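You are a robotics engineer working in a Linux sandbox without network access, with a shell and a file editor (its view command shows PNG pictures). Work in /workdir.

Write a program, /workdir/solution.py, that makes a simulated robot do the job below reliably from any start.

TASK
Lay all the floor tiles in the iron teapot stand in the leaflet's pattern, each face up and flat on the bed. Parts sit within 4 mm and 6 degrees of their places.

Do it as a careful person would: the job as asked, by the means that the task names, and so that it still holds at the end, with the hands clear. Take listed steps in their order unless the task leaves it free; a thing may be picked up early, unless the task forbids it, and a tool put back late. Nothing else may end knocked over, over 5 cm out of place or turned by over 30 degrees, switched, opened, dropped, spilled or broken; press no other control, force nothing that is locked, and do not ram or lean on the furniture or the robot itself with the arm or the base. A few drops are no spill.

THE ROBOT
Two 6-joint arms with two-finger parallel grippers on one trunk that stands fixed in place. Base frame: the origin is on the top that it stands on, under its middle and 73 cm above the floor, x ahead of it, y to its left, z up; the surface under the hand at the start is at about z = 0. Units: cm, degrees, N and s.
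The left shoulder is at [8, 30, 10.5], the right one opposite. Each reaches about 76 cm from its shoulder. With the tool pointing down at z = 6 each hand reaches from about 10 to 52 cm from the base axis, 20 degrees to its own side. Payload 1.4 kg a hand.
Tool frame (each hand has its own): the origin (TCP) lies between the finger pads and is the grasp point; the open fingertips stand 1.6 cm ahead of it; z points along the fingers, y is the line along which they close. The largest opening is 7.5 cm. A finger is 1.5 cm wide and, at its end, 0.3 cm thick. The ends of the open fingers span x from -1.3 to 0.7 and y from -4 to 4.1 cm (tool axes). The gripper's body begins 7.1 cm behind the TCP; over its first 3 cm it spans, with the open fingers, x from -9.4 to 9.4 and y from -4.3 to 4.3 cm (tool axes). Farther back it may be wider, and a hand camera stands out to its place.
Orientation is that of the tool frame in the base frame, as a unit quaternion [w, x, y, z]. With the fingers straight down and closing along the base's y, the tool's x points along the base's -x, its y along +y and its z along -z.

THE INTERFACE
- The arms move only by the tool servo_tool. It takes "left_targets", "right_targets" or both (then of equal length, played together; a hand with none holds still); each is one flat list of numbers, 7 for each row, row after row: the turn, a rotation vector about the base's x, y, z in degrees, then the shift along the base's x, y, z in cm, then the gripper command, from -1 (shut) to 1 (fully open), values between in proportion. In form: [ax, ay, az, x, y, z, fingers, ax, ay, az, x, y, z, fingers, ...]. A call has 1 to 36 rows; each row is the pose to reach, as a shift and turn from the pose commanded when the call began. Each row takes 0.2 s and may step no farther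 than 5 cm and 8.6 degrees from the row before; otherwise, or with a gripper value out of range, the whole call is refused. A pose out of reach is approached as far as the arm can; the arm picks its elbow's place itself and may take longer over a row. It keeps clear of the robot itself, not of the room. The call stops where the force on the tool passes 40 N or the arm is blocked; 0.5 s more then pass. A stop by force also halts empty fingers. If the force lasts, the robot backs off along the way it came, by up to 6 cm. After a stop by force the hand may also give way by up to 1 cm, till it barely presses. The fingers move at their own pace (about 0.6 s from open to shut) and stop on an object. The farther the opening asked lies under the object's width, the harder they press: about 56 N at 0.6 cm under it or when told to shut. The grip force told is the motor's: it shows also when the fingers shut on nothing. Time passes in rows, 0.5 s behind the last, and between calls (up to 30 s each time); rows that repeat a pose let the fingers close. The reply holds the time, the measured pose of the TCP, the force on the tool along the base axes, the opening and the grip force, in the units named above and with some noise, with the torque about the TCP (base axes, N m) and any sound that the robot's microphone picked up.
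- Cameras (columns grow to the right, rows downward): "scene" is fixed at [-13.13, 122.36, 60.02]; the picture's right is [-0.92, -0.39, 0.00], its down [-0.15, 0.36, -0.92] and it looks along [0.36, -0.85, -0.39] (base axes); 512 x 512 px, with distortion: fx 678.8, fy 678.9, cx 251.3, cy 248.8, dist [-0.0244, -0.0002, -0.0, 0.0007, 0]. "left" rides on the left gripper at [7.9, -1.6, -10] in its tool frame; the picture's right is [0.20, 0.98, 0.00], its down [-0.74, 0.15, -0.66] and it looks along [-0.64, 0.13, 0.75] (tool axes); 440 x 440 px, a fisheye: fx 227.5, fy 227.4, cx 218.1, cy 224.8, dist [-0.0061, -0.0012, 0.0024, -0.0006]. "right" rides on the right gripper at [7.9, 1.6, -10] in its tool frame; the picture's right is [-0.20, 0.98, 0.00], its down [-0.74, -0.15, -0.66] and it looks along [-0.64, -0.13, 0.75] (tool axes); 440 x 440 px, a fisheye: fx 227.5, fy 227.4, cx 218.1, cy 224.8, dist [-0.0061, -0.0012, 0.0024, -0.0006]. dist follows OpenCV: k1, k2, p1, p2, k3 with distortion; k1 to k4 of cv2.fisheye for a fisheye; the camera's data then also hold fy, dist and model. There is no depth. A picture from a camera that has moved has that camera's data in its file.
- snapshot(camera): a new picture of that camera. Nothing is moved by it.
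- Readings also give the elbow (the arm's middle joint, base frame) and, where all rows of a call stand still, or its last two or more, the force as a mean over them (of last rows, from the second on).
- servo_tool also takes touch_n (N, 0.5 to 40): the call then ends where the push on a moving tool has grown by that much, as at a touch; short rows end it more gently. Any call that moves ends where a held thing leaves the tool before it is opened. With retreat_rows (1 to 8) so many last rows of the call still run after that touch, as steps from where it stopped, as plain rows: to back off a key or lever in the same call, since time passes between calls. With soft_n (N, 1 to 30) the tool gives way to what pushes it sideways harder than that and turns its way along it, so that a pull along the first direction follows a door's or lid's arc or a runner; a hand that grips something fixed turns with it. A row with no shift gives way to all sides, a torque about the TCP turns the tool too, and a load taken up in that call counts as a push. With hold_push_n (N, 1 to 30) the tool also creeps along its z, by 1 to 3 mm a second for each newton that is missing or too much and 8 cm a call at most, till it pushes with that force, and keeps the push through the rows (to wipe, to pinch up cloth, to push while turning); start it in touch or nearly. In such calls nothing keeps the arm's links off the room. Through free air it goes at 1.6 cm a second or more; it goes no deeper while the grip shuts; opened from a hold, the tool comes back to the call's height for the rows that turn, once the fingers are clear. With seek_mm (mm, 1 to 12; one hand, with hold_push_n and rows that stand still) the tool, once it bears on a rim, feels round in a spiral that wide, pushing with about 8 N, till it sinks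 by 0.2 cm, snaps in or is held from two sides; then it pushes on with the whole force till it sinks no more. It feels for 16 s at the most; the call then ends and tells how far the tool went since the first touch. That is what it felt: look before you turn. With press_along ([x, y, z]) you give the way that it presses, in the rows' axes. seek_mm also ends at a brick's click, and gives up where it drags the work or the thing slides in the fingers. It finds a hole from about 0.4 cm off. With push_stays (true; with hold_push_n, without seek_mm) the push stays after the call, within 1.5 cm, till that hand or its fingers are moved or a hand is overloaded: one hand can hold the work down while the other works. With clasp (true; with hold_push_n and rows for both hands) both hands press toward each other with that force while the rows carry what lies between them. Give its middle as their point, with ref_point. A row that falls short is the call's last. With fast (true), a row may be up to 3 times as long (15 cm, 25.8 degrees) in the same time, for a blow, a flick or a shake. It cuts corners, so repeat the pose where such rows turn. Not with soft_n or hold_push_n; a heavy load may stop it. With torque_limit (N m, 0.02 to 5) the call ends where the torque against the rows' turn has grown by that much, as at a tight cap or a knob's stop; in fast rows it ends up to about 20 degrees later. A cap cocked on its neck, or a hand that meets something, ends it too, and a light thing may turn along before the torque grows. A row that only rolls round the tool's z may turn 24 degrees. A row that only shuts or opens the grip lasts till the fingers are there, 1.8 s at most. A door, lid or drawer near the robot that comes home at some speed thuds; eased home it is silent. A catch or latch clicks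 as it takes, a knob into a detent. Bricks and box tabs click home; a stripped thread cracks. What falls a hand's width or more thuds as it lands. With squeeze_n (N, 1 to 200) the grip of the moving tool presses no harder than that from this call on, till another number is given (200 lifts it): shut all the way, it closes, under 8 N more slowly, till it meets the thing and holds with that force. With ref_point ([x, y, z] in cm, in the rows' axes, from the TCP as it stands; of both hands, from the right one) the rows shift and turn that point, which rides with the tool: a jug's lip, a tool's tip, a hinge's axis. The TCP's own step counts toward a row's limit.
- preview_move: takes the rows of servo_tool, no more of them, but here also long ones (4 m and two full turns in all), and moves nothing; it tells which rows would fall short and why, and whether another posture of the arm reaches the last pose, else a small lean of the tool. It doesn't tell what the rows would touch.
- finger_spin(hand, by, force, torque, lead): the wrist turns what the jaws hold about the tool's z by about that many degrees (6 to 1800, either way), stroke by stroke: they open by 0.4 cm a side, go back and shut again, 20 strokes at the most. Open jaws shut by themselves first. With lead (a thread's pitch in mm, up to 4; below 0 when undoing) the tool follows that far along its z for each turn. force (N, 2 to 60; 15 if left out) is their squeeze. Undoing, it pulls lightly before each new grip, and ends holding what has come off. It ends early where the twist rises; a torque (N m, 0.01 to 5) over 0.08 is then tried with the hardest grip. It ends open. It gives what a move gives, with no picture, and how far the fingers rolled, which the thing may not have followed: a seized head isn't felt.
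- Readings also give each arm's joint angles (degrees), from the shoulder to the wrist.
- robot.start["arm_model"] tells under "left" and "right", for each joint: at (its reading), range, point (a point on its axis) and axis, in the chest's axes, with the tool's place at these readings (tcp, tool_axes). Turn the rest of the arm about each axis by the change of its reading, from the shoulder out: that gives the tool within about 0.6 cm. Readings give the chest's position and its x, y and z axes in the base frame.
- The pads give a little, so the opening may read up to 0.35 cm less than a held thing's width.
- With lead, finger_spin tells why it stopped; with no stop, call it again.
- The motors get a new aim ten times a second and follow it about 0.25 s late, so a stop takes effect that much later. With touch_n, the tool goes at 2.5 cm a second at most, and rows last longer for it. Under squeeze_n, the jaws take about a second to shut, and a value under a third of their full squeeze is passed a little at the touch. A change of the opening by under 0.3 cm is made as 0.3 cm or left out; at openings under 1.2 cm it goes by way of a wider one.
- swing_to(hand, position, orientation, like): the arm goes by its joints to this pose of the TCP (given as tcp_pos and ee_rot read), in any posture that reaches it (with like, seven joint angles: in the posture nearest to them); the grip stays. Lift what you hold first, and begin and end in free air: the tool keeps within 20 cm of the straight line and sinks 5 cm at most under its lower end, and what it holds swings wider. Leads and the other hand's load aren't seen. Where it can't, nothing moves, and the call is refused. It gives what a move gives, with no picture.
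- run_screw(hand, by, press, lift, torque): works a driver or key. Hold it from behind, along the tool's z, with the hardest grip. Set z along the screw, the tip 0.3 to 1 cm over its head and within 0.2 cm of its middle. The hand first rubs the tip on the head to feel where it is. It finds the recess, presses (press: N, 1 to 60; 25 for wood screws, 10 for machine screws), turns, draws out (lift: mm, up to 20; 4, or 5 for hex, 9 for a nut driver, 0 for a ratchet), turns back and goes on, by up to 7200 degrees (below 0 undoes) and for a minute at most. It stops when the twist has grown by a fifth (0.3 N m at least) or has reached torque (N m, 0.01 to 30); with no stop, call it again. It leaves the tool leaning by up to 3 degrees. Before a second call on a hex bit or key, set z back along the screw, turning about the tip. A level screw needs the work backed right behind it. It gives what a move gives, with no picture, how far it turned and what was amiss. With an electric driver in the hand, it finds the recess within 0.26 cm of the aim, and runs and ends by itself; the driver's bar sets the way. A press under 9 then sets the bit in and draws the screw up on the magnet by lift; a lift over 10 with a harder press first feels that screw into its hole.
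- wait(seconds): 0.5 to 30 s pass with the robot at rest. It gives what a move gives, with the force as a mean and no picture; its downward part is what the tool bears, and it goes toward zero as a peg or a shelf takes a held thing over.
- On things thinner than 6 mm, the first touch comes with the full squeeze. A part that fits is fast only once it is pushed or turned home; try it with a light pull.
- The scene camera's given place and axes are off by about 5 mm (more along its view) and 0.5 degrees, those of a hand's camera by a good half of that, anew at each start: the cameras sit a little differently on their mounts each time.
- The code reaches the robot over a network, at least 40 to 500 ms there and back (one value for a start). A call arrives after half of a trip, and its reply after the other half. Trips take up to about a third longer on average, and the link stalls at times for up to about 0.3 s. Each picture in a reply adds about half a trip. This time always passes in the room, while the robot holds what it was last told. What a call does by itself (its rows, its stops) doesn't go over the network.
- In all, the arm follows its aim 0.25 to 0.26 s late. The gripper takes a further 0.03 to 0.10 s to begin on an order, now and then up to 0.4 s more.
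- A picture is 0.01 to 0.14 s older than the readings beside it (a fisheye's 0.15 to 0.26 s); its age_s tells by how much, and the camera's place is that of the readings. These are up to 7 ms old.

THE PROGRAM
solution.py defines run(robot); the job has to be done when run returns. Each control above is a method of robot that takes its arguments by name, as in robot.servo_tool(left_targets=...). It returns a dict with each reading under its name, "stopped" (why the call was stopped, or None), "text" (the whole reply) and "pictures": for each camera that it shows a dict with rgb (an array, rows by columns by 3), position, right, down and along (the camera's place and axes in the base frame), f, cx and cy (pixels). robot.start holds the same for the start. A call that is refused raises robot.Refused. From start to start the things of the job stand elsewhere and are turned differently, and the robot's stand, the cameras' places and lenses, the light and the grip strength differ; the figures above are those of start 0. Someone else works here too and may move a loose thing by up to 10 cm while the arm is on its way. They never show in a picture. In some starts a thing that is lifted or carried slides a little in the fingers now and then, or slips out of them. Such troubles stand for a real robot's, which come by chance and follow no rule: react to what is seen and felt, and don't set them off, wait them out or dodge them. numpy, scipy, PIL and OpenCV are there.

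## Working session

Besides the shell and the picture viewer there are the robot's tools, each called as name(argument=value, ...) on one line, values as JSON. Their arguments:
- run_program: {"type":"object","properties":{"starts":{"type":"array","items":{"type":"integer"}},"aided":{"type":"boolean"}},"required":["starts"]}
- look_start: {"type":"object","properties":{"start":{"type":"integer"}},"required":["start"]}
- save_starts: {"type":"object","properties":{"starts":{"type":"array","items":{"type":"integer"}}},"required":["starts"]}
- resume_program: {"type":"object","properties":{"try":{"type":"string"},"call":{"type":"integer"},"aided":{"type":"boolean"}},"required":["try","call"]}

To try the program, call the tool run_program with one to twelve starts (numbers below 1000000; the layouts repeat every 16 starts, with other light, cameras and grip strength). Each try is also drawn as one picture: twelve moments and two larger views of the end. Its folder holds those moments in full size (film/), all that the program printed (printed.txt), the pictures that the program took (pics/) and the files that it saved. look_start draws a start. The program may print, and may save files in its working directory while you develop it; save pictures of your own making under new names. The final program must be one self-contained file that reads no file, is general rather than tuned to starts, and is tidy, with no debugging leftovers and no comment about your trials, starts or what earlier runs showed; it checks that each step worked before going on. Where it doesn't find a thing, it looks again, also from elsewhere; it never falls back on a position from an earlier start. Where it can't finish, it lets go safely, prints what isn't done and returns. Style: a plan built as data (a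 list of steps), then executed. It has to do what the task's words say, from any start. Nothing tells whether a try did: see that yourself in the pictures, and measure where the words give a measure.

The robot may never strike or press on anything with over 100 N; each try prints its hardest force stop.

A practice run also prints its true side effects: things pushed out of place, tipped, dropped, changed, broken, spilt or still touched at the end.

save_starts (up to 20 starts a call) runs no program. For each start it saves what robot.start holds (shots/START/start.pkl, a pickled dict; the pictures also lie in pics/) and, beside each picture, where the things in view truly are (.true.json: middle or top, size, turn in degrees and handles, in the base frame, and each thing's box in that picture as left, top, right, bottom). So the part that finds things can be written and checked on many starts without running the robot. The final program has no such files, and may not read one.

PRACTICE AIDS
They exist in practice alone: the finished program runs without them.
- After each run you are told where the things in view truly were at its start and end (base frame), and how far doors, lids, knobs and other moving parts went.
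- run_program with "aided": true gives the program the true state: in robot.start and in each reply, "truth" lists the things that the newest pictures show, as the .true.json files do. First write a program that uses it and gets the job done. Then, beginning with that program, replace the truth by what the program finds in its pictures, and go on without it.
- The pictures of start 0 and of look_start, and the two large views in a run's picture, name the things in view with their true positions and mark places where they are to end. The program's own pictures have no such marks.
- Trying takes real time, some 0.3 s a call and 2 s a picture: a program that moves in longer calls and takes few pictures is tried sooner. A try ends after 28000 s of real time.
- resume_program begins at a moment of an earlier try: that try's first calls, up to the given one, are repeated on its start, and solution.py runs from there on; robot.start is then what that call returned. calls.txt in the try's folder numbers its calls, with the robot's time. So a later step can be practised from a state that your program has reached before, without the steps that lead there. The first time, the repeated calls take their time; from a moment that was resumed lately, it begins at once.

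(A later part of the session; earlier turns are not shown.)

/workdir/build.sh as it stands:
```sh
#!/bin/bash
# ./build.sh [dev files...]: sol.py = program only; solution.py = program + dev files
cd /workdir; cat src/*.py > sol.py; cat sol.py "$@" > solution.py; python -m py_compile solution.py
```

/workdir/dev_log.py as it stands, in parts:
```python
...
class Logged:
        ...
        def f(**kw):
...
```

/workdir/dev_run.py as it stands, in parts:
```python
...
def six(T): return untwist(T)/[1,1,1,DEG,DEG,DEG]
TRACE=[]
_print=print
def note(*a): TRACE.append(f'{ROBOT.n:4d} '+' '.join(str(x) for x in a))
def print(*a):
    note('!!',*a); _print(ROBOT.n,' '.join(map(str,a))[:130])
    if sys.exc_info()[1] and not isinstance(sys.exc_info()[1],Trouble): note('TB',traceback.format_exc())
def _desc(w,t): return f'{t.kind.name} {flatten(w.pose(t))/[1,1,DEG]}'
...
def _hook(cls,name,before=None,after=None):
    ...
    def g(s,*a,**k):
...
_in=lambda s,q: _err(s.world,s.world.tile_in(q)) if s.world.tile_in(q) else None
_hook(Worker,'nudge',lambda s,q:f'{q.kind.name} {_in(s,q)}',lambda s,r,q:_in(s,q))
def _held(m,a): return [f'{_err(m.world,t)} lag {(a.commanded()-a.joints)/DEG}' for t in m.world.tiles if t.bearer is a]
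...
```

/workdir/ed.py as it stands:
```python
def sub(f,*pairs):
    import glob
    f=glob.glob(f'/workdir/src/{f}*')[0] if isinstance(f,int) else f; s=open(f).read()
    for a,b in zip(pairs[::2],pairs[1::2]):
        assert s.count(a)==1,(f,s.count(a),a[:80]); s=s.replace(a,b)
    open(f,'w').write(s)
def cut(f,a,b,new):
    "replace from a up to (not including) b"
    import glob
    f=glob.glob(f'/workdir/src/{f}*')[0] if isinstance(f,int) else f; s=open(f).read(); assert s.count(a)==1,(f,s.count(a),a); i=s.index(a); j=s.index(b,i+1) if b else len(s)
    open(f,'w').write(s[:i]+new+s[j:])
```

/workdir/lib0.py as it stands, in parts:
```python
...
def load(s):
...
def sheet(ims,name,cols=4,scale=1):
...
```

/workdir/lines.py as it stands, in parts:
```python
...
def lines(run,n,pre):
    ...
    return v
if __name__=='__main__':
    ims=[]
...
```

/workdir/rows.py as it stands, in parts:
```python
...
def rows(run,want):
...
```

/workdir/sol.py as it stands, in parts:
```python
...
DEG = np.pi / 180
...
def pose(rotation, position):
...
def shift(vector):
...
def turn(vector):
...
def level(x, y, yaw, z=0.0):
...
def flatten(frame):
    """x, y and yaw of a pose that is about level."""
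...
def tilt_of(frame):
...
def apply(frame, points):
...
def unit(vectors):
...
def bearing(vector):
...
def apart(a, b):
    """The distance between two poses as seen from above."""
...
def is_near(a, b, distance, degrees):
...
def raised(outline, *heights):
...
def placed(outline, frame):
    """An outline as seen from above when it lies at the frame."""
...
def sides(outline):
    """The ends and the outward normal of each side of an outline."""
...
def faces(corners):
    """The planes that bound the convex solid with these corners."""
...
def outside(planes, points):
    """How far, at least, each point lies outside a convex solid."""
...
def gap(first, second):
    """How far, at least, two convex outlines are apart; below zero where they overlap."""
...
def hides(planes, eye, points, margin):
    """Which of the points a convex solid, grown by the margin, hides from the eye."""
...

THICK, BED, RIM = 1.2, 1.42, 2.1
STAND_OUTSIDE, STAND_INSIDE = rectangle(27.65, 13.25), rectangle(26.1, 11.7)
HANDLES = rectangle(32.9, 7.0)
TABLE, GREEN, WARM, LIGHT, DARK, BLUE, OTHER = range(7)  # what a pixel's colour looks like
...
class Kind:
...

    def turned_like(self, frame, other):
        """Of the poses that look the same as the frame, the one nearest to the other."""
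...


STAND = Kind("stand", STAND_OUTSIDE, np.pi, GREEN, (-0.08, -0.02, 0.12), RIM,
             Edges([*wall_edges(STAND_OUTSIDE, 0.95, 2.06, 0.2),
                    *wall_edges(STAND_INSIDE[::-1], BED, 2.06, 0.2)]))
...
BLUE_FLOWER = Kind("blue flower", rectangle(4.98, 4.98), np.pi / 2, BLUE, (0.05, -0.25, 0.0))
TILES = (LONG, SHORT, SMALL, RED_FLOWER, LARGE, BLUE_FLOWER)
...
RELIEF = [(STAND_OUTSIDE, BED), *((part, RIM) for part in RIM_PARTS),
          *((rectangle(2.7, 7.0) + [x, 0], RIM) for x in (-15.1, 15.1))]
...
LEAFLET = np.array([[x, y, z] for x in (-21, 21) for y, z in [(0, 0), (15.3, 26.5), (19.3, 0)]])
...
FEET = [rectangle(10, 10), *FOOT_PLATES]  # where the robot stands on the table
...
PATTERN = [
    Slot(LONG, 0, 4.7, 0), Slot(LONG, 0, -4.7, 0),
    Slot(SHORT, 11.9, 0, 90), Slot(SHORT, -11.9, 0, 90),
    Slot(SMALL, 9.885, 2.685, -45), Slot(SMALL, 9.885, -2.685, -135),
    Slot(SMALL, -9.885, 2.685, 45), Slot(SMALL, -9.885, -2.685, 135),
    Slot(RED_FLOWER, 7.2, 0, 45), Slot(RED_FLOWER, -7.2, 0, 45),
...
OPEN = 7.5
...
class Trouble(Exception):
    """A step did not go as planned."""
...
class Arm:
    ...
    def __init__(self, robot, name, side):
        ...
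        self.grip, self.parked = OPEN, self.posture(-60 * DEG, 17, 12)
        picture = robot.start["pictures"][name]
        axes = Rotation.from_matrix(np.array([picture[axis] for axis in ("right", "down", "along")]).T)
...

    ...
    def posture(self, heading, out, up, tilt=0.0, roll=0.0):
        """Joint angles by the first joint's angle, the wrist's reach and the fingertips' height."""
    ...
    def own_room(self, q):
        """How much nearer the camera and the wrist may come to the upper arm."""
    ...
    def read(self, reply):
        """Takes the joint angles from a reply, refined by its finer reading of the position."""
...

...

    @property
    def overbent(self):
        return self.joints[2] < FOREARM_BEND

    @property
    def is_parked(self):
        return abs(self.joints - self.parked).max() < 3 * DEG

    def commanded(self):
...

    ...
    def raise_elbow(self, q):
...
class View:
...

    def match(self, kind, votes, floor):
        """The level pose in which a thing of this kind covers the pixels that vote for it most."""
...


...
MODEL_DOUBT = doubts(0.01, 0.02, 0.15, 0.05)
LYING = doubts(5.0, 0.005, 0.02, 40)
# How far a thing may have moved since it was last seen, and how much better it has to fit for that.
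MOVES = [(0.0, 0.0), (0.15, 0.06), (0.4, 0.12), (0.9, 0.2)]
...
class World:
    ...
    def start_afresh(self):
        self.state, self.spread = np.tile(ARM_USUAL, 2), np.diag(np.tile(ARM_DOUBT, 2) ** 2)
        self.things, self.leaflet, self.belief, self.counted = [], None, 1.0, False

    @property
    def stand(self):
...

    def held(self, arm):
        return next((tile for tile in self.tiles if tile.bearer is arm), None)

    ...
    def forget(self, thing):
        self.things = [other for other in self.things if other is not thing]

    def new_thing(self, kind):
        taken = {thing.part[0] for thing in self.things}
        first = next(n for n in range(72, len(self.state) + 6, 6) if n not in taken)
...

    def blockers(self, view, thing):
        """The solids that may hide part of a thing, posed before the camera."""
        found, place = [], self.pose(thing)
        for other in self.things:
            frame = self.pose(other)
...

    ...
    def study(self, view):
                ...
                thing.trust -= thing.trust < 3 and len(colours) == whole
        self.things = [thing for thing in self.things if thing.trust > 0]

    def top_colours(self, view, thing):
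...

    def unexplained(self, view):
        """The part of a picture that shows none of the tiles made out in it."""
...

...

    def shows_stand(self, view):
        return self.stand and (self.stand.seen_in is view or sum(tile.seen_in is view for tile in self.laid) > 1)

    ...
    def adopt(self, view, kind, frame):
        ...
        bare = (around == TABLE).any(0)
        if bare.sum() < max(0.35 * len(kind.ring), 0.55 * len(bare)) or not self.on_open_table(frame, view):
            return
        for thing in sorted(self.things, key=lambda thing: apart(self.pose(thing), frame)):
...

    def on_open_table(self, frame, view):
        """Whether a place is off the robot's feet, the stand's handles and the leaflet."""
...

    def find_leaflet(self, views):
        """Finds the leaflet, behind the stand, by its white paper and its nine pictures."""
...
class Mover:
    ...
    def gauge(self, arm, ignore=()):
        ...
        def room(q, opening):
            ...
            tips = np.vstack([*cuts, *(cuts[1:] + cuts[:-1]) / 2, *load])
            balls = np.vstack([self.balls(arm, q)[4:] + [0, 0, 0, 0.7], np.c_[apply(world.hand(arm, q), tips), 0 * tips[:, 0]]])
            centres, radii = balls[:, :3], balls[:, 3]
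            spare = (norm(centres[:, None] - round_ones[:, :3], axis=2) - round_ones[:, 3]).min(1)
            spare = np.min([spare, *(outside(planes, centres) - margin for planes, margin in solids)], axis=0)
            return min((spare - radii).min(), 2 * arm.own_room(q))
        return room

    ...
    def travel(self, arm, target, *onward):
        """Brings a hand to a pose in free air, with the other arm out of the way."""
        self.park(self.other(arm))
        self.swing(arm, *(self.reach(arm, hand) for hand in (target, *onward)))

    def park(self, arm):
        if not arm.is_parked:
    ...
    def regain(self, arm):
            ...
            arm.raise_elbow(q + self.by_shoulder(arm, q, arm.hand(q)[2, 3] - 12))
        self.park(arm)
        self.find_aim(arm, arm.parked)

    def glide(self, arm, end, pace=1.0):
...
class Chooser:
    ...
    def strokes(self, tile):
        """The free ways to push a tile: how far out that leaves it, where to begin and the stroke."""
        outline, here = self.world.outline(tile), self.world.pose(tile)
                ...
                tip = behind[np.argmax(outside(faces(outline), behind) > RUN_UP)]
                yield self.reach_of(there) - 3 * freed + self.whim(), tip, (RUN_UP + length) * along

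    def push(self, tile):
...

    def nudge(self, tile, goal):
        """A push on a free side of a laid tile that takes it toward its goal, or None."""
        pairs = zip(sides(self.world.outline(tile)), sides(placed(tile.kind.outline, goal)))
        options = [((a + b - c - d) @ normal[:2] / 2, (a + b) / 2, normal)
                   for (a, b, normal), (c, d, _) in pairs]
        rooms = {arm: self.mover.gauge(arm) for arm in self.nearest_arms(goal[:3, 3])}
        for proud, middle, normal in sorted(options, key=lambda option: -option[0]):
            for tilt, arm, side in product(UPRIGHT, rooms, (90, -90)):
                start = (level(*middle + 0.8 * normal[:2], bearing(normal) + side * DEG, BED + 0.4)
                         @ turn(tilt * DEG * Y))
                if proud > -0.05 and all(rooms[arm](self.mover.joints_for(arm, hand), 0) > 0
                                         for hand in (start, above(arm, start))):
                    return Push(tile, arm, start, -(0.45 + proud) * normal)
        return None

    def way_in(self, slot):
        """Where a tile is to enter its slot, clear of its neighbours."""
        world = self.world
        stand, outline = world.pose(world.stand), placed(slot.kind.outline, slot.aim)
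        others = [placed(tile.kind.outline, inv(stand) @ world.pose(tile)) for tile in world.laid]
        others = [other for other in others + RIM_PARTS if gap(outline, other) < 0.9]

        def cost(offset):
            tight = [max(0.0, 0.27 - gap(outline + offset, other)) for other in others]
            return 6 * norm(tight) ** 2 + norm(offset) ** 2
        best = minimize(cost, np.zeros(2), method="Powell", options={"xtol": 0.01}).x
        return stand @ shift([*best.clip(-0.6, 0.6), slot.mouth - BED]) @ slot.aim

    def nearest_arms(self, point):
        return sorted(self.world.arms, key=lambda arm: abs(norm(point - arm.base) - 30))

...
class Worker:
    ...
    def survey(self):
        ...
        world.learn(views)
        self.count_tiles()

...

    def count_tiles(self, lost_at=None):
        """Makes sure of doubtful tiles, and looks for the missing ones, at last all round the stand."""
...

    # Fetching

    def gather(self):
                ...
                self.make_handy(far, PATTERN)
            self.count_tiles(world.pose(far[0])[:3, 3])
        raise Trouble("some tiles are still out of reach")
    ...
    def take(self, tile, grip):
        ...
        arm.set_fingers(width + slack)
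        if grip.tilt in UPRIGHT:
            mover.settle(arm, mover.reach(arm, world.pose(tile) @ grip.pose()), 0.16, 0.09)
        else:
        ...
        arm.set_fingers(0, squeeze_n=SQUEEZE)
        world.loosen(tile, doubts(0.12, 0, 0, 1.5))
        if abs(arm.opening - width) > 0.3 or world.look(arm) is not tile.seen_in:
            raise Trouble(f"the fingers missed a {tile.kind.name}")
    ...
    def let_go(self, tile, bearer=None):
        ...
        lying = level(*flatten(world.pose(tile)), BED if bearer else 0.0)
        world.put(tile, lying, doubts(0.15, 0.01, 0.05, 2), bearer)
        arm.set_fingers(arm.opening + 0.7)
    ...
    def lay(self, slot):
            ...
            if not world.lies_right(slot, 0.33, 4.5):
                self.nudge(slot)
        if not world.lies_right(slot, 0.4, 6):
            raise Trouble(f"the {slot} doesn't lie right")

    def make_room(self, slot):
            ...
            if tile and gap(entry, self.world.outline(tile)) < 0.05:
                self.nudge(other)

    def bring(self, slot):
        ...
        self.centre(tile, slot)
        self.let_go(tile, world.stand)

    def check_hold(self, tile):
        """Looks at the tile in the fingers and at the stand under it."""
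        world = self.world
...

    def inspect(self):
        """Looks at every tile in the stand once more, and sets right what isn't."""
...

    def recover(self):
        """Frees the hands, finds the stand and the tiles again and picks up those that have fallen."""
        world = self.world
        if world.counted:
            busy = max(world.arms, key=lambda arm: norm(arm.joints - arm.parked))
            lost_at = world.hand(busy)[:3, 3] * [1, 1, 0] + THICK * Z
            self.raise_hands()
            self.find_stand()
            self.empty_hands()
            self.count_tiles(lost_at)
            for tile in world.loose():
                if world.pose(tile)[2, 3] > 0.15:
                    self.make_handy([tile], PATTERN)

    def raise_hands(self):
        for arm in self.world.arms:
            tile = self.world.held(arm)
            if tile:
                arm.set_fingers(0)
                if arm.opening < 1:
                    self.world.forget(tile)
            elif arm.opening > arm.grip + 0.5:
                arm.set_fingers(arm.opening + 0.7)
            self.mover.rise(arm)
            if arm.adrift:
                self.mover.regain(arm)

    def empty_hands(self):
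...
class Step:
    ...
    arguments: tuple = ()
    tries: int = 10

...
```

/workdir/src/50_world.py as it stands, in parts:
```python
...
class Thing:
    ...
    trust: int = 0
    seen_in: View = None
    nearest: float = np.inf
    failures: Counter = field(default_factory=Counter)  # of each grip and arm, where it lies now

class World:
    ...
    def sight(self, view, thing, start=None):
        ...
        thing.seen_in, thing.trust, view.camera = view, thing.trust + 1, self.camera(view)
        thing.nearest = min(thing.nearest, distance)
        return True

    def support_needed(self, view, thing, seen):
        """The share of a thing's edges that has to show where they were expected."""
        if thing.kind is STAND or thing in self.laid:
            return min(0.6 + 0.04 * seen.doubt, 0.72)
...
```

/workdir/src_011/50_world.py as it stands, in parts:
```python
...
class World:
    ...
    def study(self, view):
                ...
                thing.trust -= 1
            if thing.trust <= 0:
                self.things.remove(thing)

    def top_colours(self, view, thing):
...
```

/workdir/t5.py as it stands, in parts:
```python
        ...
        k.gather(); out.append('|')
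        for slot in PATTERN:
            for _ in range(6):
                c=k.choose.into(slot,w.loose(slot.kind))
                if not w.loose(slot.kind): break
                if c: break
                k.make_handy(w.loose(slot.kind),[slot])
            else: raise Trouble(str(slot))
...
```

View /workdir/v/a.png

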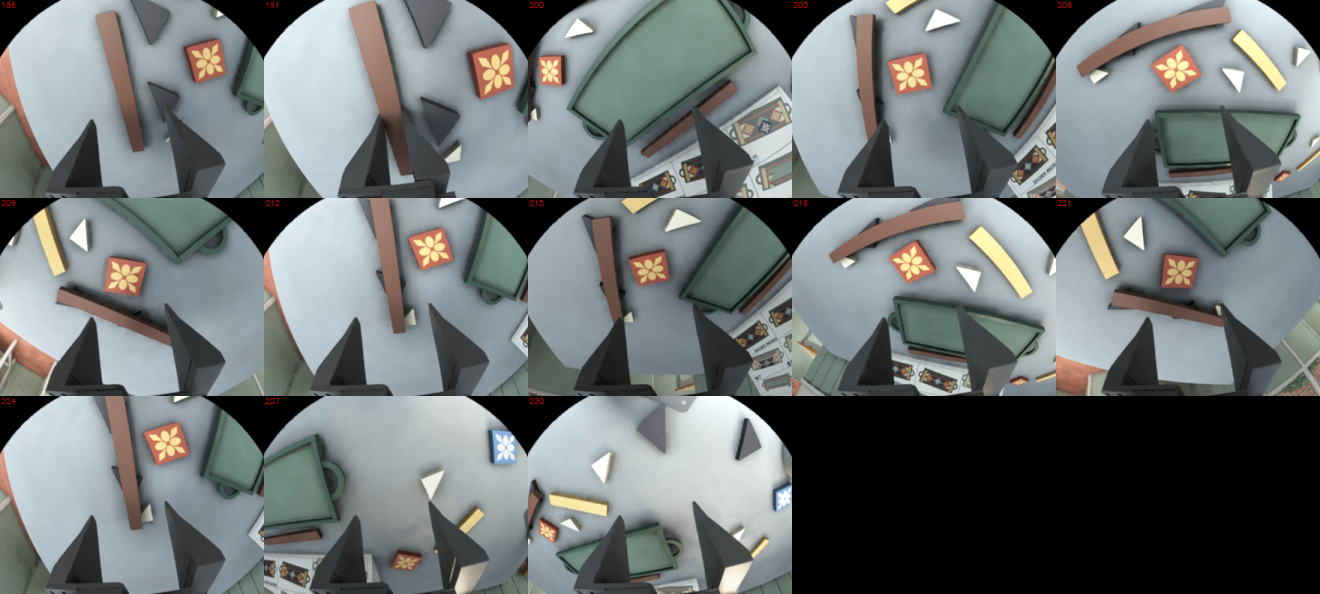

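```bash
cd /workdir && python - <<'E'
from ed import *
# ---- things
sub(20,'''    def turned_like(self''','''    def lies_flat(self, frame, floor):
        return abs(apply(frame, raised(self.outline, 0))[:, 2] - floor).max() < 0.35

    def turned_like(self''')
# ---- vision
sub(40,'''    def match(self, kind, votes, floor):''','''    def patches(self, kind, part, least):
        """The patches in a part of the picture that have a kind's colour and roughly its size."""
        down = np.maximum(-self.lens.rays @ self.camera[2, :3], 0.01)
        areas = ((self.camera[2, 3] - THICK) / self.lens.focal[0]) ** 2 / down ** 3
        near = (self.camera[2, 3] / down < 85) & (down > 0.33)
        labels, count = ndimage.label(ndimage.binary_opening((self.colours == kind.colour) & near & (part > 0)))
        sizes = ndimage.sum(areas, labels, np.arange(count) + 1) / ConvexHull(kind.outline).volume
        return [labels == n + 1 for n in np.flatnonzero((least < sizes) & (sizes < 5))]

    def match(self, kind, votes, floor):''')
# ---- world
cut(50,'''    def unexplained(self''','''    def shows_stand''','''    def unexplained(self, view, tiles):
        """The part of a picture that shows none of these tiles."""
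        rest = view.clear.copy()
        for tile, z in product(tiles, np.linspace(-THICK, 0, 4)):
            border = view.pixels(apply(self.pose(tile), tile.kind.border + z * Z))
            cv2.fillPoly(rest, [np.rint(border).astype(np.int32)], 0)
        return cv2.erode(rest, np.ones((3, 3)))

    def discover(self, view):
        """Looks for a thing on the table in each patch of colour that no known thing explains."""
        for kind in (STAND, *TILES):
            if not self.wants(view, kind):
                continue
            rest = self.unexplained(view, [tile for tile in self.tiles
                                           if tile.seen_in is view or tile.bearer is view.arm])
            for patch in view.patches(kind, rest, 0.1 if kind is STAND else 0.35):
                fringe = ndimage.maximum_filter(patch, 13) & ~patch & (view.clear > 0)
                if (view.colours[fringe] == TABLE).sum() > 0.2 * fringe.sum():
                    others = (view.colours != TABLE) * 1.3 - 1 if kind is STAND else -1
                    self.adopt(view, kind, view.match(kind, np.where(patch, 1, others) * rest, 0.0))

''')
sub(50,'''        self.things, self.leaflet, self.belief, self.counted = [], None, 1.0, False
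''','''        self.things, self.leaflet, self.belief, self.counted = [], None, 1.0, False
        self.lost_at = {}  # where a tile of each missing kind was last known to be
''','''        self.things = [other for other in self.things if other is not thing]
''','''        self.things = [other for other in self.things if other is not thing]
        if self.counted and thing.kind in self.missing():
            self.lost_at.setdefault(thing.kind, np.r_[self.pose(thing)[:2, 3], THICK])
''','''        self.things = [thing for thing in self.things if thing.trust > 0]
''','''                if thing.trust <= 0:
                    self.forget(thing)
''','''    def held(self, arm):''','''    @property
    def fallen(self):
        """The loose tiles that lie on something else than the table, the highest first."""
        tiles = sorted(self.loose(), key=lambda tile: -self.pose(tile)[2, 3])
        return [tile for tile in tiles if not tile.kind.lies_flat(self.pose(tile), 0)]

    def held(self, arm):''',
'''    def blockers(self, view, thing):
        """The solids that may hide part of a thing, posed before the camera."""
        found, place = [], self.pose(thing)
''','''    def blockers(self, view, thing):
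        """The solids that may hide part of a thing, posed before the camera."""
        found, place = [], self.pose(thing)
''',
'''        if bare.sum() < max(0.35 * len(kind.ring), 0.55 * len(bare)) or not self.on_open_table(frame, view):
''','''        if (bare.sum() < max(0.35 * len(kind.ring), 0.55 * len(bare))
                or self.on_handle(frame) or self.off_limits(frame, view)):
''')
cut(50,'''    def on_open_table''','''    def find_leaflet''','''    def on_handle(self, frame):
        if not self.stand or self.stand.trust < 2:
            return False
        point = (inv(self.pose(self.stand)) @ frame)[:2, 3]
        return abs(point[0]) > 12 and outside(faces(HANDLES), point) < 0

    def off_limits(self, frame, view):
        """Whether what shows at a place is one of the robot's feet or the leaflet."""
        point = frame[None, :3, 3] + THICK * Z
        if any(outside(faces(foot), point[0, :2]) < 1.5 for foot in FEET):
            return True
        return self.leaflet is not None and hides(faces(apply(self.leaflet, LEAFLET)),
                                                  view.camera[:3, 3], point, 1.5)[0]

''')
open('src/55_fallen.py','w').write('''
# ------------------------------------------------------------------------------------ fallen tiles

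LEANS = [np.zeros(3), *(THICK * level(0, 0, n * np.pi / 4)[:3, 0] for n in range(8))]
VIEW_SPREAD = np.diag(doubts(0.04, 0.04, 0.2, 0.2) ** 2)


class Seeker:
    """Makes out a tile that may lie at any height and slant, in pictures from several sides."""

    def __init__(self, world, kind, views):
        self.world, self.kind, self.views, self.tile = world, kind, views, world.new_thing(kind)

    def places(self, view):
        """Level poses at several heights that cover the patches of the tile's colour."""
        world, kind = self.world, self.kind
        rest = world.unexplained(view, [tile for tile in world.tiles if tile.kind.colour == kind.colour])
        for patch, floor in product(view.patches(kind, rest, 0.2), (0.5, 1.4, 2.3)):
            frame = view.match(kind, 1.0 * patch - view.clear * (view.colours != kind.colour), floor)
            if norm((frame - view.camera)[:3, 3]) < CLOSE_UP and not world.off_limits(frame, view):
                yield frame

    def guesses(self):
        """Poses to begin with, each with its picture and its spread."""
        slants = np.r_[1 / np.ptp(self.kind.outline, axis=0)[::-1], 0]
        doubt = doubts(0.1 + 0.03 * self.kind.radius, 0.05, 0, 4) + np.r_[0, 0, 0, 0.35 * slants]
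        for view in self.views[:3]:
            for place, lean in product(self.places(view), LEANS):
                frame = place @ shift(THICK * Z) @ turn(lean * slants) @ shift(-THICK * Z)
                ray = np.r_[0.35 * unit((inv(frame) @ view.camera)[:3, 3]), 0, 0, 0]
                yield view, frame, np.diag(doubt ** 2) + np.outer(ray, ray)

    def refine(self, views, frame, spread):
        """Fits the tile to one picture after the other: its mean support, pose and spread."""
        world, kind, supports = self.world, self.kind, []
        world.put(self.tile, frame, 0)
        for view in views:
            blockers = world.blockers(view, self.tile)
            if view.shows(apply(inv(view.camera) @ frame, kind.top)).mean() < 0.4:
                continue
            seen = view.fit(kind.edges, inv(view.camera) @ frame, spread + VIEW_SPREAD, blockers, kind.inset)
            if seen:
                top = apply(seen.pose, kind.top)
                right = view.shows(top, blockers) & (sample(view.colours, view.lens.project(top)) == kind.colour)
                supports.append(seen.support * min(1, 1.25 * right.sum() / (view.shows(top).sum() + 1)))
                if supports[-1] > 0.5:
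                    frame, spread = view.camera @ seen.pose, inv(inv(spread) + 0.1 * seen.curvature)
            else:
                supports.append(0)
        return sum(supports) / max(len(supports), len(views) / 2), frame, spread

    def resting(self, frame):
        """The pose in which the tile would lie flat on the table or the bed, if it nearly does."""
        floors = [floor for floor in (0, BED) if self.kind.lies_flat(frame, floor)]
        inside = outside(faces(placed(STAND_INSIDE, self.world.pose(self.world.stand))), frame[:2, 3]) < 0
        return level(*flatten(frame), BED * inside) if BED * inside in floors else None

    def seek(self):
        """Adds the tile to what is known if the pictures show it."""
        world, tile = self.world, self.tile
        fits = [self.refine([view], *guess) for view, *guess in self.guesses()]
        for count in (24, 8):
            fits = [self.refine(self.views, *fit) for _, *fit in sorted(fits, key=self.merit)[-count:]]
        support, frame, _ = max(fits, key=self.merit, default=(0, None, None))
        if support < 0.72:
            return False
        flat = self.resting(frame)
        world.put(tile, frame if flat is None else flat, ASKEW if flat is None else doubts(0.1, 0.01, 0.05, 1.5))
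        if flat is not None and any(
                slot.kind is self.kind and not world.tile_in(slot)
                and is_near(flat, world.goal(tile, slot.pose), 0.9, 12) for slot in PATTERN):
            world.put(tile, flat, doubts(0.1, 0.01, 0.05, 1.5), world.stand)
        tile.trust, tile.nearest = 3, CLOSE_UP
        world.things.append(tile)
        return True

    def merit(self, fit):
        support, frame, _ = fit
        return support + 0.06 * (self.resting(frame) is not None)

''')
sub(50,'''LYING = doubts(5.0, 0.005, 0.02, 40)
''','''LYING, ASKEW = doubts(5.0, 0.005, 0.02, 40), doubts(0.1, 0.1, 2, 1.5)
''')
E
./build.sh dev_log.py dev_run.py; cat > sk.py <<'E'
# seeker test: sk.py RUN:kind:n1,n2,..   (world restored before n1, views studied in order)
from t6 import *
import sol
def views_of(run,ns,drop=None):
    k,w,v=restore(run,ns[0]); L,K=data(run); V=[]
    if drop: w.things=[t for t in w.things if not drop(w,t)]
    for n in ns:
        for a,s in zip(w.arms,K[n]['arms']): a.joints,a.aim,a.opening,a.grip=s
        a=[a for a in w.arms if a.name==K[n]['arm']][0]; v=View(a,w.lenses[a],L[n][2]['pictures'][a.name]['rgb']); w.study(v); V.append(v)
    return k,w,V
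def pic(w,v,F,kind,r=55,s=2.4):
    im=cv2.resize(np.uint8(255*(v.rgb/255)**.75),None,fx=s,fy=s,interpolation=cv2.INTER_CUBIC); r=int(r*s*(1+(kind.radius>5)*.5+(kind.radius>8)*.9))
    for p in v.trace(kind.edges,inv(v.camera)@F,())[1]: cv2.circle(im,tuple(map(int,np.rint((p+.5)*s-.5))),1,(0,255,0),-1)
    c=(v.pixels(F[None,:3,3]+THICK*Z)[0]*s).clip(r,440*s-r).astype(int); return cv2.resize(im[c[1]-r:c[1]+r,c[0]-r:c[0]+r],(220,220),interpolation=cv2.INTER_AREA)
def seek(w,kind,V):
    s=Seeker(w,kind,V); R=[]; f=s.refine
    def refine(views,*a):
        r=f(views,*a); R.append((len(views),r)); return r
    s.refine=refine; t0=time.time(); ok=s.seek(); fin=sorted([r for n,r in R[-8:]],key=s.merit)[::-1]
    print(ok,f'{time.time()-t0:.0f}s {len(R)}',*[f'| {r[0]:.2f} {r[1][:3,3].round(1)} t{tilt_of(r[1])/DEG:.0f}' for r in fin[:7:3]])
    return fin[0][1] if fin else None
if __name__=='__main__':
    ims=[]
    for a in sys.argv[1:]:
        r,pre,ns=a.split(':'); kind=[q for q in TILES if q.name.startswith(pre)][0]
        k,w,V=views_of(r.replace('/','_start'),eval(ns+','),lambda w,t:t.kind is kind is BLUE_FLOWER); F=seek(w,kind,V)
        if F is not None: ims+=[pic(w,v,F,kind) for v in (V*3)[:3]]
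    sheet(ims,'v/a.png',6,1)
E
python -c "
import pickle; print([n for n in pickle.load(open('/workdir/runs/015_start10/looks.pkl','rb')) if n>=670])"; python sk.py 018/52:long:203,206,209,212 015/10:blue:675
```

```text
[675]
True 5s 113 | 0.99 [ 37.3 -43.6   1.2] t0 | 0.99 [ 37.3 -43.6   1.2] t0 | 0.99 [ 37.3 -43.6   1.2] t0
True 1s 59 | 1.00 [ 30.8 -37.    2.1] t15 | 0.91 [ 30.6 -36.7   2.3] t6 | 0.83 [ 30.6 -36.8   2.2] t6
```

View /workdir/v/a.png

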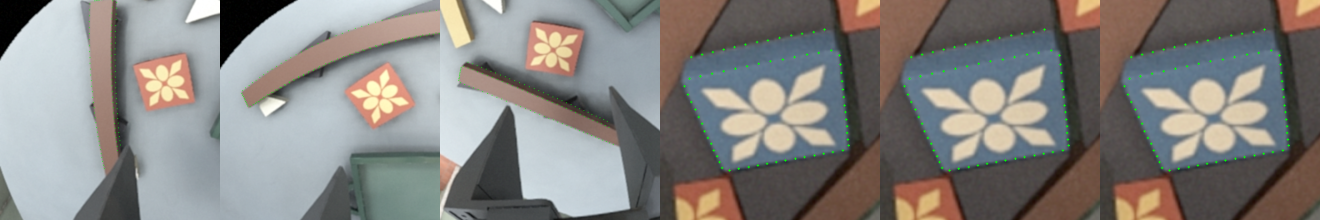

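```bash
cd /workdir && python - <<'E'
from ed import *
sub(50,'''    def blockers(self, view, thing):
        """The solids that may hide part of a thing, posed before the camera."""
        found, place = [], self.pose(thing)
''','''    def blockers(self, view, thing, place=None):
        """The solids that may hide part of a thing, posed before the camera."""
        found, place = [], self.pose(thing) if place is None else place
''','''    seen_in: View = None
''','''    seen_in: View = None
    support: float = 0.0
''','''        thing.nearest = min(thing.nearest, distance)
''','''        thing.support, thing.nearest = seen.support, min(thing.nearest, distance)
''','if thing.kind is STAND or thing in self.laid:','if thing.kind is STAND or thing in self.laid + self.fallen:',
'''LYING, ASKEW = doubts(5.0, 0.005, 0.02, 40), doubts(0.1, 0.1, 2, 1.5)
''','''LYING, SET_DOWN, ASKEW = doubts(5.0, 0.005, 0.02, 40), doubts(0.15, 0.01, 0.05, 2), doubts(0.1, 0.1, 2, 1.5)
''')
sub(55,'''    def __init__(self, world, kind, views):
        self.world, self.kind, self.views, self.tile = world, kind, views, world.new_thing(kind)
''','''    def __init__(self, world, tile, views):
        self.world, self.tile, self.kind, self.views = world, tile, tile.kind, views
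''','''[tile for tile in world.tiles if tile.kind.colour == kind.colour])''','''[tile for tile in world.tiles
                                        if tile.kind.colour == kind.colour and tile is not self.tile])''',
'''        world.put(self.tile, frame, 0)
''','','world.blockers(view, self.tile)','world.blockers(view, self.tile, frame)')
cut(55,'''    def seek(self''',None,'''    def merit(self, fit):
        support, frame, _ = fit
        return support + 0.06 * (self.resting(frame) is not None)

    def best_pose(self, *expected):
        """The pose that the pictures bear out best, or None if they bear out none."""
        fits = [self.refine([view], *guess) for view, *guess in self.guesses()]
        fits += [(1, frame, np.diag(SET_DOWN ** 2)) for frame in expected]
        for count in (24, 8):
            fits = [self.refine(self.views, *fit) for _, *fit in sorted(fits, key=self.merit)[-count:]]
        support, frame, _ = max(fits, key=self.merit, default=(0, None, None))
        return frame if support > 0.72 else None

    def find(self):
        """Adds a missing tile to what is known: as laid if it has fallen into a free place."""
        world, tile, frame = self.world, self.tile, self.best_pose()
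        if frame is None:
            return
        flat = self.resting(frame)
        world.put(tile, frame, ASKEW)
        if flat is not None:
            in_place = any(slot.kind is self.kind and not world.tile_in(slot)
                           and is_near(flat, world.goal(tile, slot.pose), 0.7, 10) for slot in PATTERN)
            world.put(tile, flat, SET_DOWN, world.stand if in_place else None)
        tile.trust, tile.nearest = 3, CLOSE_UP
        world.things.append(tile)

    def check_flat(self):
        """Makes sure that a laid tile doesn't ride on the rim or on a neighbour."""
        frame = self.best_pose(self.world.pose(self.tile))
        if frame is not None and apply(frame, self.kind.corners)[:, 2].max() > BED + THICK + 0.4:
            self.world.put(self.tile, frame, ASKEW)
            raise Trouble(f"a {self.kind.name} doesn't lie flat")

''')
cut(80,'''    def count_tiles''','''    # Fetching''','''    def search_near(self, point):
        """Looks at a place from several sides, for tiles that may have fallen onto something."""
        world = self.world
        before = Counter({tile: tile.trust for tile in world.tiles})
        views = list(self.looks(point, 5))
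        for tile in world.tiles:
            if (tile.kind in world.lost_at and not tile.bearer and apart(world.pose(tile), shift(point)) < 9
                    and tile.trust - before[tile] < len(views) - 1):
                world.forget(tile)
        for kind in world.missing().elements():
            Seeker(world, world.new_thing(kind), views).find()

    def count_tiles(self):
        """Makes sure of doubtful tiles and looks for missing ones, unless a fallen one may cover them."""
        world, stand = self.world, self.world.pose(self.world.stand)
        near = [apply(stand, x * X + RIM * Z) for x in (-7, 7) if world.counted]
        afar = [apply(stand @ level(0, 0, n * np.pi / 4), out * X) for out in (40, 22) for n in range(8)]
        for number, point in enumerate(list(world.lost_at.values())):
            if not world.fallen and (number == 0 or world.missing()):
                self.search_near(point)
        while not world.fallen:
            for tile in sorted(world.tiles, key=lambda tile: (tile.trust > 2, -tile.nearest)):
                if world.is_doubtful(tile):
                    self.confirm(tile)
            if not world.missing():
                world.counted, world.lost_at = True, {}
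                return self.choose.note_table()
            if near:
                self.search_near(near.pop())
            elif afar:
                list(self.looks(afar.pop(), 1))
            else:
                raise Trouble("not found: " + ", ".join(kind.name for kind in world.missing()))

''')
sub(80,'self.count_tiles(world.pose(far[0])[:3, 3])','self.count_tiles()',
'''        world.put(tile, lying, doubts(0.15, 0.01, 0.05, 2), bearer)''','''        world.put(tile, lying, SET_DOWN, bearer)''',
'''        if grip.tilt in UPRIGHT:
            mover.settle''','''        if grip.tilt in UPRIGHT or tile in world.fallen:
            mover.settle''','''        world.loosen(tile, doubts(0.12, 0, 0, 1.5))
''','''        world.loosen(tile, ASKEW if tile in world.fallen else doubts(0.12, 0, 0, 1.5))
''','''        self.let_go(tile, world.stand)
''','''        self.let_go(tile, world.stand)
        if tile.support < 0.95:
            Seeker(world, tile, list(self.looks(world.pose(tile)[:3, 3] + THICK * Z, 3))).check_flat()
''','''                self.nudge(slot)
        if not world.lies_right(slot, 0.4, 6):
            raise Trouble(f"the {slot} doesn't lie right")
''','''                self.set_right(slot)
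        if not world.tile_in(slot):
            raise Trouble(f"the {slot} isn't in its place")
''','self.nudge(other)','self.set_right(other)','''        for slot in PATTERN:
            self.lay(slot)
''','''        for slot in PATTERN:
            self.lay(slot)
        wrong = [str(slot) for slot in PATTERN if not self.world.lies_right(slot, 0.4, 6)]
        if wrong:
            raise Trouble("not right: " + ", ".join(wrong))
''')
cut(80,'''    def nudge(self''','''    def inspect''','''    def nudge(self, tile, goal):
        """Pushes a tile toward a goal with the shut fingertips; tells whether they found room."""
        world, mover, push = self.world, self.mover, self.choose.nudge(tile, goal)
        if not push:
            return False
        arm = push.arm
        arm.set_fingers(0, squeeze_n=SQUEEZE)
        start = self.arrive(arm, push.start, tile) @ push.start
        q = mover.reach(arm, start)
        mover.settle(arm, q - mover.by_shoulder(arm, q, 1.7), 0.07, 0.3)
        mover.sink(arm, 1.7)
        mover.unload(arm)
        mover.slide(arm, world.hand(arm), level(*flatten(shift(push.stroke) @ push.start)))
        mover.lift_off(arm)
        arm.set_fingers(OPEN)
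        world.stir()
        world.loosen(tile, doubts(0.2, 0, 0, 3))
        return True

    def set_right(self, slot):
        tile = self.world.tile_in(slot)
        if tile and self.nudge(tile, self.world.goal(tile, slot.aim)):
            self.confirm(tile)

''')
cut(80,'''    def recover(self''','''    def raise_hands''','''    def recover(self):
        """Frees the hands, finds the stand and the tiles again and picks up those that have fallen."""
        if not self.world.counted:
            return
        self.raise_hands()
        self.find_stand()
        self.empty_hands()
        for _ in range(6):
            self.count_tiles()
            if not self.world.fallen:
                return
            self.rescue(self.world.fallen[0])
        raise Trouble("a fallen tile can't be picked up")

    def rescue(self, tile):
        """Carries a fallen tile to the bare table, or else pushes it to where it has more room."""
        world, choose = self.world, self.choose
        carry = choose.aside(tile, choose.grips_on(tile) or choose.grips_on(tile, SLANTED))
        if carry:
            self.take(tile, carry.take)
            world.stir()
            self.set_aside(carry)
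        else:
            self.nudge(tile, choose.clearing(tile))
            world.forget(tile)

''')
cut(70,'''    def nudge(self''','''    def way_in''','''    def nudge(self, tile, goal):
        """A push on a free side of a tile that takes it toward its goal, or None."""
        frame, outline = self.world.pose(tile), tile.kind.outline
        tops = apply(frame, raised((outline + np.roll(outline, -1, 0)) / 2, THICK))[:, 2]
        options = [((a + b - c - d) @ normal[:2] / 2, (a + b) / 2, normal, top)
                   for (a, b, normal), (c, d, _), top
                   in zip(sides(placed(outline, frame)), sides(placed(outline, goal)), tops)]
        rooms = {arm: self.mover.gauge(arm) for arm in self.nearest_arms(goal[:3, 3])}
        for proud, middle, normal, top in sorted(options, key=lambda option: -option[0]):
            for floor, tilt, arm, side in product(FLOORS, UPRIGHT, rooms, (90, -90)):
                start = (level(*middle + 0.8 * normal[:2], bearing(normal) + side * DEG, floor + 0.4)
                         @ turn(tilt * DEG * Y))
                if proud > -0.05 and floor < top - 0.6 and all(
                        rooms[arm](self.mover.joints_for(arm, hand), 0) > 0
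                        for hand in (start, above(arm, start))):
                    return Push(tile, arm, start, -(0.45 + proud) * normal)
        return None

    def clearing(self, tile):
        """The pose near a fallen tile in which it would have the most room."""
        world, outline = self.world, self.world.outline(tile)
        others = [world.outline(other) for other in world.tiles if other is not tile]
        others += [placed(part, world.pose(world.stand)) for part, top in RELIEF if top > BED]

        def room(offset):
            return min(1.2, *(gap(outline + offset, other) for other in others)) - 0.1 * norm(offset)
        best = max(np.mgrid[-3:3:31j, -3:3:31j].reshape(2, -1).T, key=room)
        return shift([*best + 0.15 * unit(best), 0]) @ world.pose(tile)

''')
sub(20,'''THICK, BED, RIM = 1.2, 1.42, 2.1
''','''THICK, BED, RIM = 1.2, 1.42, 2.1
FLOORS = (0, THICK, BED, RIM, BED + THICK)  # the heights that things may rest at
''')
# own upper arm against the load; resting posture for finding the aim
sub(60,'''            balls = np.vstack([self.balls(arm, q)[4:] + [0, 0, 0, 0.7], np.c_[apply(world.hand(arm, q), tips), 0 * tips[:, 0]]])
''','''            tips, own = apply(world.hand(arm, q), tips), self.balls(arm, q)
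            balls = np.vstack([own[4:] + [0, 0, 0, 0.7], np.c_[tips, 0 * tips[:, 0]]])
''','''            return min((spare - radii).min(), 2 * arm.own_room(q))
''','''            by_upper_arm = norm(tips[:, None] - own[:6, :3], axis=2).min() - 6
            return min((spare - radii).min(), by_upper_arm, 2 * arm.own_room(q))
''','''        self.park(arm)
        self.find_aim(arm, arm.parked)
''','''        self.park(self.other(arm))
        self.swing(arm, arm.posture(0, 28, 12))
        self.find_aim(arm, arm.commanded())
''')
sub(90,'tries: int = 10','tries: int = 16')
E
cat > dev_drop.py <<'E'
# forced drops: each slot's first carry is let go somewhere on the way or at the hover
_rng=np.random.default_rng(); DROP={'at':None,'done':set()}
_bring=Worker.bring
def bring(s,slot):
    if slot not in DROP['done'] and _rng.random()<PDROP: DROP['done'].add(slot); DROP['at']=_rng.choice(['way','way','hover']); DROP['slot']=slot
    else: DROP['done'].add(slot)
    return _bring(s,slot)
Worker.bring=bring
_follow=Mover.follow
def follow(s,arm,way):
    t=s.world.held(arm)
    if t and DROP['at']=='way':
        DROP['at']=None; way=way[:max(2,int(len(way)*_rng.uniform(.15,1)))]; T=arm.targets
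        def targets(h,o):
            d=T(h,o); v=d[arm.name+'_targets']
            for i in (-1,-8,-15)[:len(v)//7]: v[i]=2*(arm.opening+.8)/OPEN-1
            return d
        arm.targets=targets
        try: _follow(s,arm,way)
        finally: del arm.targets
        raise Trouble('FORCED DROP way '+_desc(s.world,t))
    return _follow(s,arm,way)
Mover.follow=follow
_hover=Worker.hover
def hover(s,t,*a):
    if DROP['at']=='hover':
        DROP['at']=None
        if _rng.random()<.5: _hover(s,t,*a)
        t.bearer.set_fingers(t.bearer.opening+.8); raise Trouble('FORCED DROP hover '+_desc(s.world,t))
    return _hover(s,t,*a)
Worker.hover=hover
PDROP=.6
_gather=Worker.gather
def gather(s):
    if 'flip' not in DROP:
        DROP['flip']=1; a=s.world.arms[0]; q=np.array([0,55,30,20,90,0])*DEG
        if s.mover.gauge(a)(q,OPEN)>6:
            s.mover.park(s.world.arms[1]); s.mover.swing(a,q); q2=q+np.array([0,15.9,-32.5,16.6,0,0])*DEG
            a.raise_elbow(q2); note('flip',a.joints/DEG); a.adrift=True; raise Trouble('FORCED FLIP')
    return _gather(s)
Worker.gather=gather
E
python - <<'E'
import re
s=open('/workdir/dev_run.py').read()
s=s.replace("_hook(Worker,'nudge',lambda s,q:f'{q.kind.name} {_in(s,q)}',lambda s,r,q:_in(s,q))","""_hook(Worker,'set_right',lambda s,q:f'{q.kind.name} {_in(s,q)}',lambda s,r,q:_in(s,q))
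_hook(Worker,'nudge',None,lambda s,r,t,g:f'{r} {(g-s.world.pose(t))[:2,3]}')
_hook(Worker,'rescue',lambda s,t:_desc(s.world,t))
_hook(Worker,'search_near',lambda s,p:p)
_hook(Seeker,'best_pose',None,lambda s,r,*a:s.kind.name+(' none' if r is None else f' {flatten(r)/[1,1,DEG]} z {r[2,3]:.2f} tilt {tilt_of(r)/DEG:.0f}')+' check'*len(a))""")
s=s.replace("    note('!!',*a); _print(ROBOT.n,' '.join(map(str,a))[:130])","    note('!!',*a); SAID.append(1)\n    if len(SAID)<6 or 'Not done' in a[0]: _print(ROBOT.n,' '.join(map(str,a))[:110])").replace("TRACE=[]","TRACE=[]; SAID=[]")
open('/workdir/dev_run.py','w').write(s)
s=open('/workdir/sk.py').read()
s=s.replace("Seeker(w,kind,V)","Seeker(w,w.new_thing(kind),V)").replace("ok=s.seek()","ok=s.best_pose() is not None"); open('/workdir/sk.py','w').write(s)
s=open('/workdir/dev_log.py').read()
s=s.replace("            s.n+=1\n","            s.n+=1\n            if s.n>2600: raise SystemExit('too long')\n"); open('/workdir/dev_log.py','w').write(s)
E
./build.sh dev_log.py dev_run.py dev_drop.py; python sk.py 018/52:long:203,206,209,212; (timeout 400 python t5.py 018/57 018/51 & timeout 400 python t5.py 018/50 018/54; wait) | cut -c1-600
```

```text
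True 5s 113 | 0.99 [ 37.3 -43.6   1.2] t0 | 0.99 [ 37.3 -43.6   1.2] t0 | 0.99 [ 37.3 -43.6   1.2] t0
018/57 9s | r r-12 r sho42l0> r r r sma10l35> r sma50l-12> r red27l0> r red14r-25> r r r r r12 r-12
018/51 56s sho55r35> lar58r35> P:sma61t35[-5  0] P:sma57t35[-5  0] sma54r25> P:sma65t45[-5  2] P:sma61t35[-5  2] P:sma57t35[-5  2] P:sma53t20[-5  2] sma50r-25> P:lar70t58[-5  0] P:lar66t52[-5 -2] P:lar62t35[-5  0] P:lar59t35[-5  0] lar55r35> | r r-12 r sho15r-12> r r r r r-12 r red34l0> r r r r r r12
018/50 108s lar52l25> sma53l-25> P:blu64t45[-5  0] blu60l35> P:red72t64[-5 -2] P:red68t52[-5  0] P:red64t45[-5  0] red61l43> P:sma72t64[-2 -1] P:sma71t62[-5  0] P:sma68t52[-5  2] P:sma64t45[-5  0] P:sma60t35[-5  2] sma57l43> | l l-12 l r l l l sma14r-12> l l l l l lar12l-25> l P:lar17t0[-1  2] P:lar16t20[1 2] P:lar14t20[ 2 -1] P:lar14t20[ 2 -1] P:lar14t20[5 0] P:lar14t20[5 0] TROUBLE large triangle at (-3.6, -1.82)
018/54 16s lar47r35> sho54r25> | r r r r12 l r r sma14r-12> r r r r r r lar44l0> r blu32l0> r
```

```bash
cd /workdir && cat > nb.py <<'E'
from t5 import *
k=setup(sys.argv[1]); w=k.world; c=k.choose; m=k.mover
for t in w.tiles:
    F=w.pose(t)
    if F[0,3]<12:
        print(t.kind.name,flatten(F)/[1,1,DEG],[(g.arm.name,g.degrees,g.tilt) for g in c.grips(t.kind,F,[t],SLANTED)],[(g.arm.name,g.degrees,g.tilt) for g in c.grips_on(t,SLANTED)])
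        for a,d,ti in product(w.arms,(0,180),SLANTED):
            q=m.joints_for(a,F@Grip(a,d,ti).pose())
            if q is not None: print('  ',a.name,d,ti,(q/DEG).round(),round(m.gauge(a,[t])(q,5),1),round(a.own_room(q),1),round(m.gauge(a,[t])(m.joints_for(a,above(a,F@Grip(a,d,ti).pose())),OPEN),1))
E
python nb.py 018/50; python nb.py 016/2 | head -1
```

```text
large triangle [-0.96 14.99 71.95] [] []
   left 180 0 [113. -10. 136.  51.  90.   4.] -1.3 0.8 -1.0
   left 180 12 [114. -24. 145.  44.  91.   5.] -3.3 -1.6 -1.4
   left 180 -12 [112.   3. 127.  58.  89.   3.] -4.2 2.6 -4.6
   left 180 25 [116. -40. 154.  38.  93.   7.] -9.4 -4.7 -9.5
   left 180 -25 [112.  17. 118.  67.  88.   2.] -5.7 3.9 -5.2
   left 180 35 [118. -55. 161.  36.  96.   8.] -15.6 -7.8 -15.5
   left 180 -35 [111.  26. 112.  74.  88.   2.] -6.2 4.4 -5.8
   left 180 43 [122. -68. 166.  36. 100.  10.] -20.2 -10.1 -19.9
   right 0 0 [96. 57. 41. 77. 87. 23.] -2.8 12.6 -inf
   right 0 12 [98. 41. 68. 55. 92. 25.] -0.5 20.5 -1.9
   right 0 25 [101.  30.  89.  34.  99.  26.] -2.0 24.8 -1.6
   right 0 35 [103.  23. 102.  18. 105.  25.] -2.3 22.3 -1.9
   right 0 43 [105.  20. 112.   6. 109.  25.] -3.2 20.3 -2.5
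large triangle [-1.01 15.03 71.79] [] []
```

```bash
cd /workdir && python - <<'E'
from ed import *
sub(70,'''                yield self.reach_of(there) - 3 * freed + self.whim(), tip, (RUN_UP + length) * along
''','''                awkward = abs(self.reach_of(there) - 29) + max(0, BODY_ZONE - there[0, 3])
                yield awkward - 3 * freed + self.whim(), tip, (RUN_UP + length) * along
''','how far out that leaves it','how awkward it then lies')
E
./build.sh dev_log.py dev_run.py dev_drop.py; (L=1 timeout 500 python t5.py 018/50 & L=1 timeout 500 python t5.py 016/6 018/62 018/58 018/55 018/52 018/60; wait) | cut -c1-600
```

```text
016/6 12s | r r r r12 l r r sma14r-12> r r r r r r lar44l0> r blu32l0> r
018/62 27s | l l l l l l r12 sma35r0> r12 l l-12 l l l-12 l12 l
018/58 16s | r r r r r r sma11r-25> r r12 r r r r r r12 r
018/55 30s | r r r r r r r r r r r r-12 r12 lar31l12> r r
018/50 94s | l l-12 l r l l l sma14r-12> l l l l l lar12l-25> l P:lar17t20[ 4 -4] P:lar18t0[ 4 -4] l12 l
018/52 24s | r r r r r r r r-12 r r12 r r r lar10l-25> r rTraceback (most recent call last):
  File "/workdir/t5.py", line 23, in <module>
    k=setup(s); w=k.world; out=[]; t0=time.time()
  File "/workdir/t5.py", line 6, in setup
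    n0=min(int(t[0]) for t in T if t[1] in('take','push')); n=min(m for m in data(run)[1] if m>n0)
  File "/workdir/t5.py", line 6, in <genexpr>
    n0=min(int(t[0]) for t in T if t[1] in('take','push')); n=min(m for m in data(run)[1] if m>n0)
                                   ~^^^
IndexError: list index out of range
```

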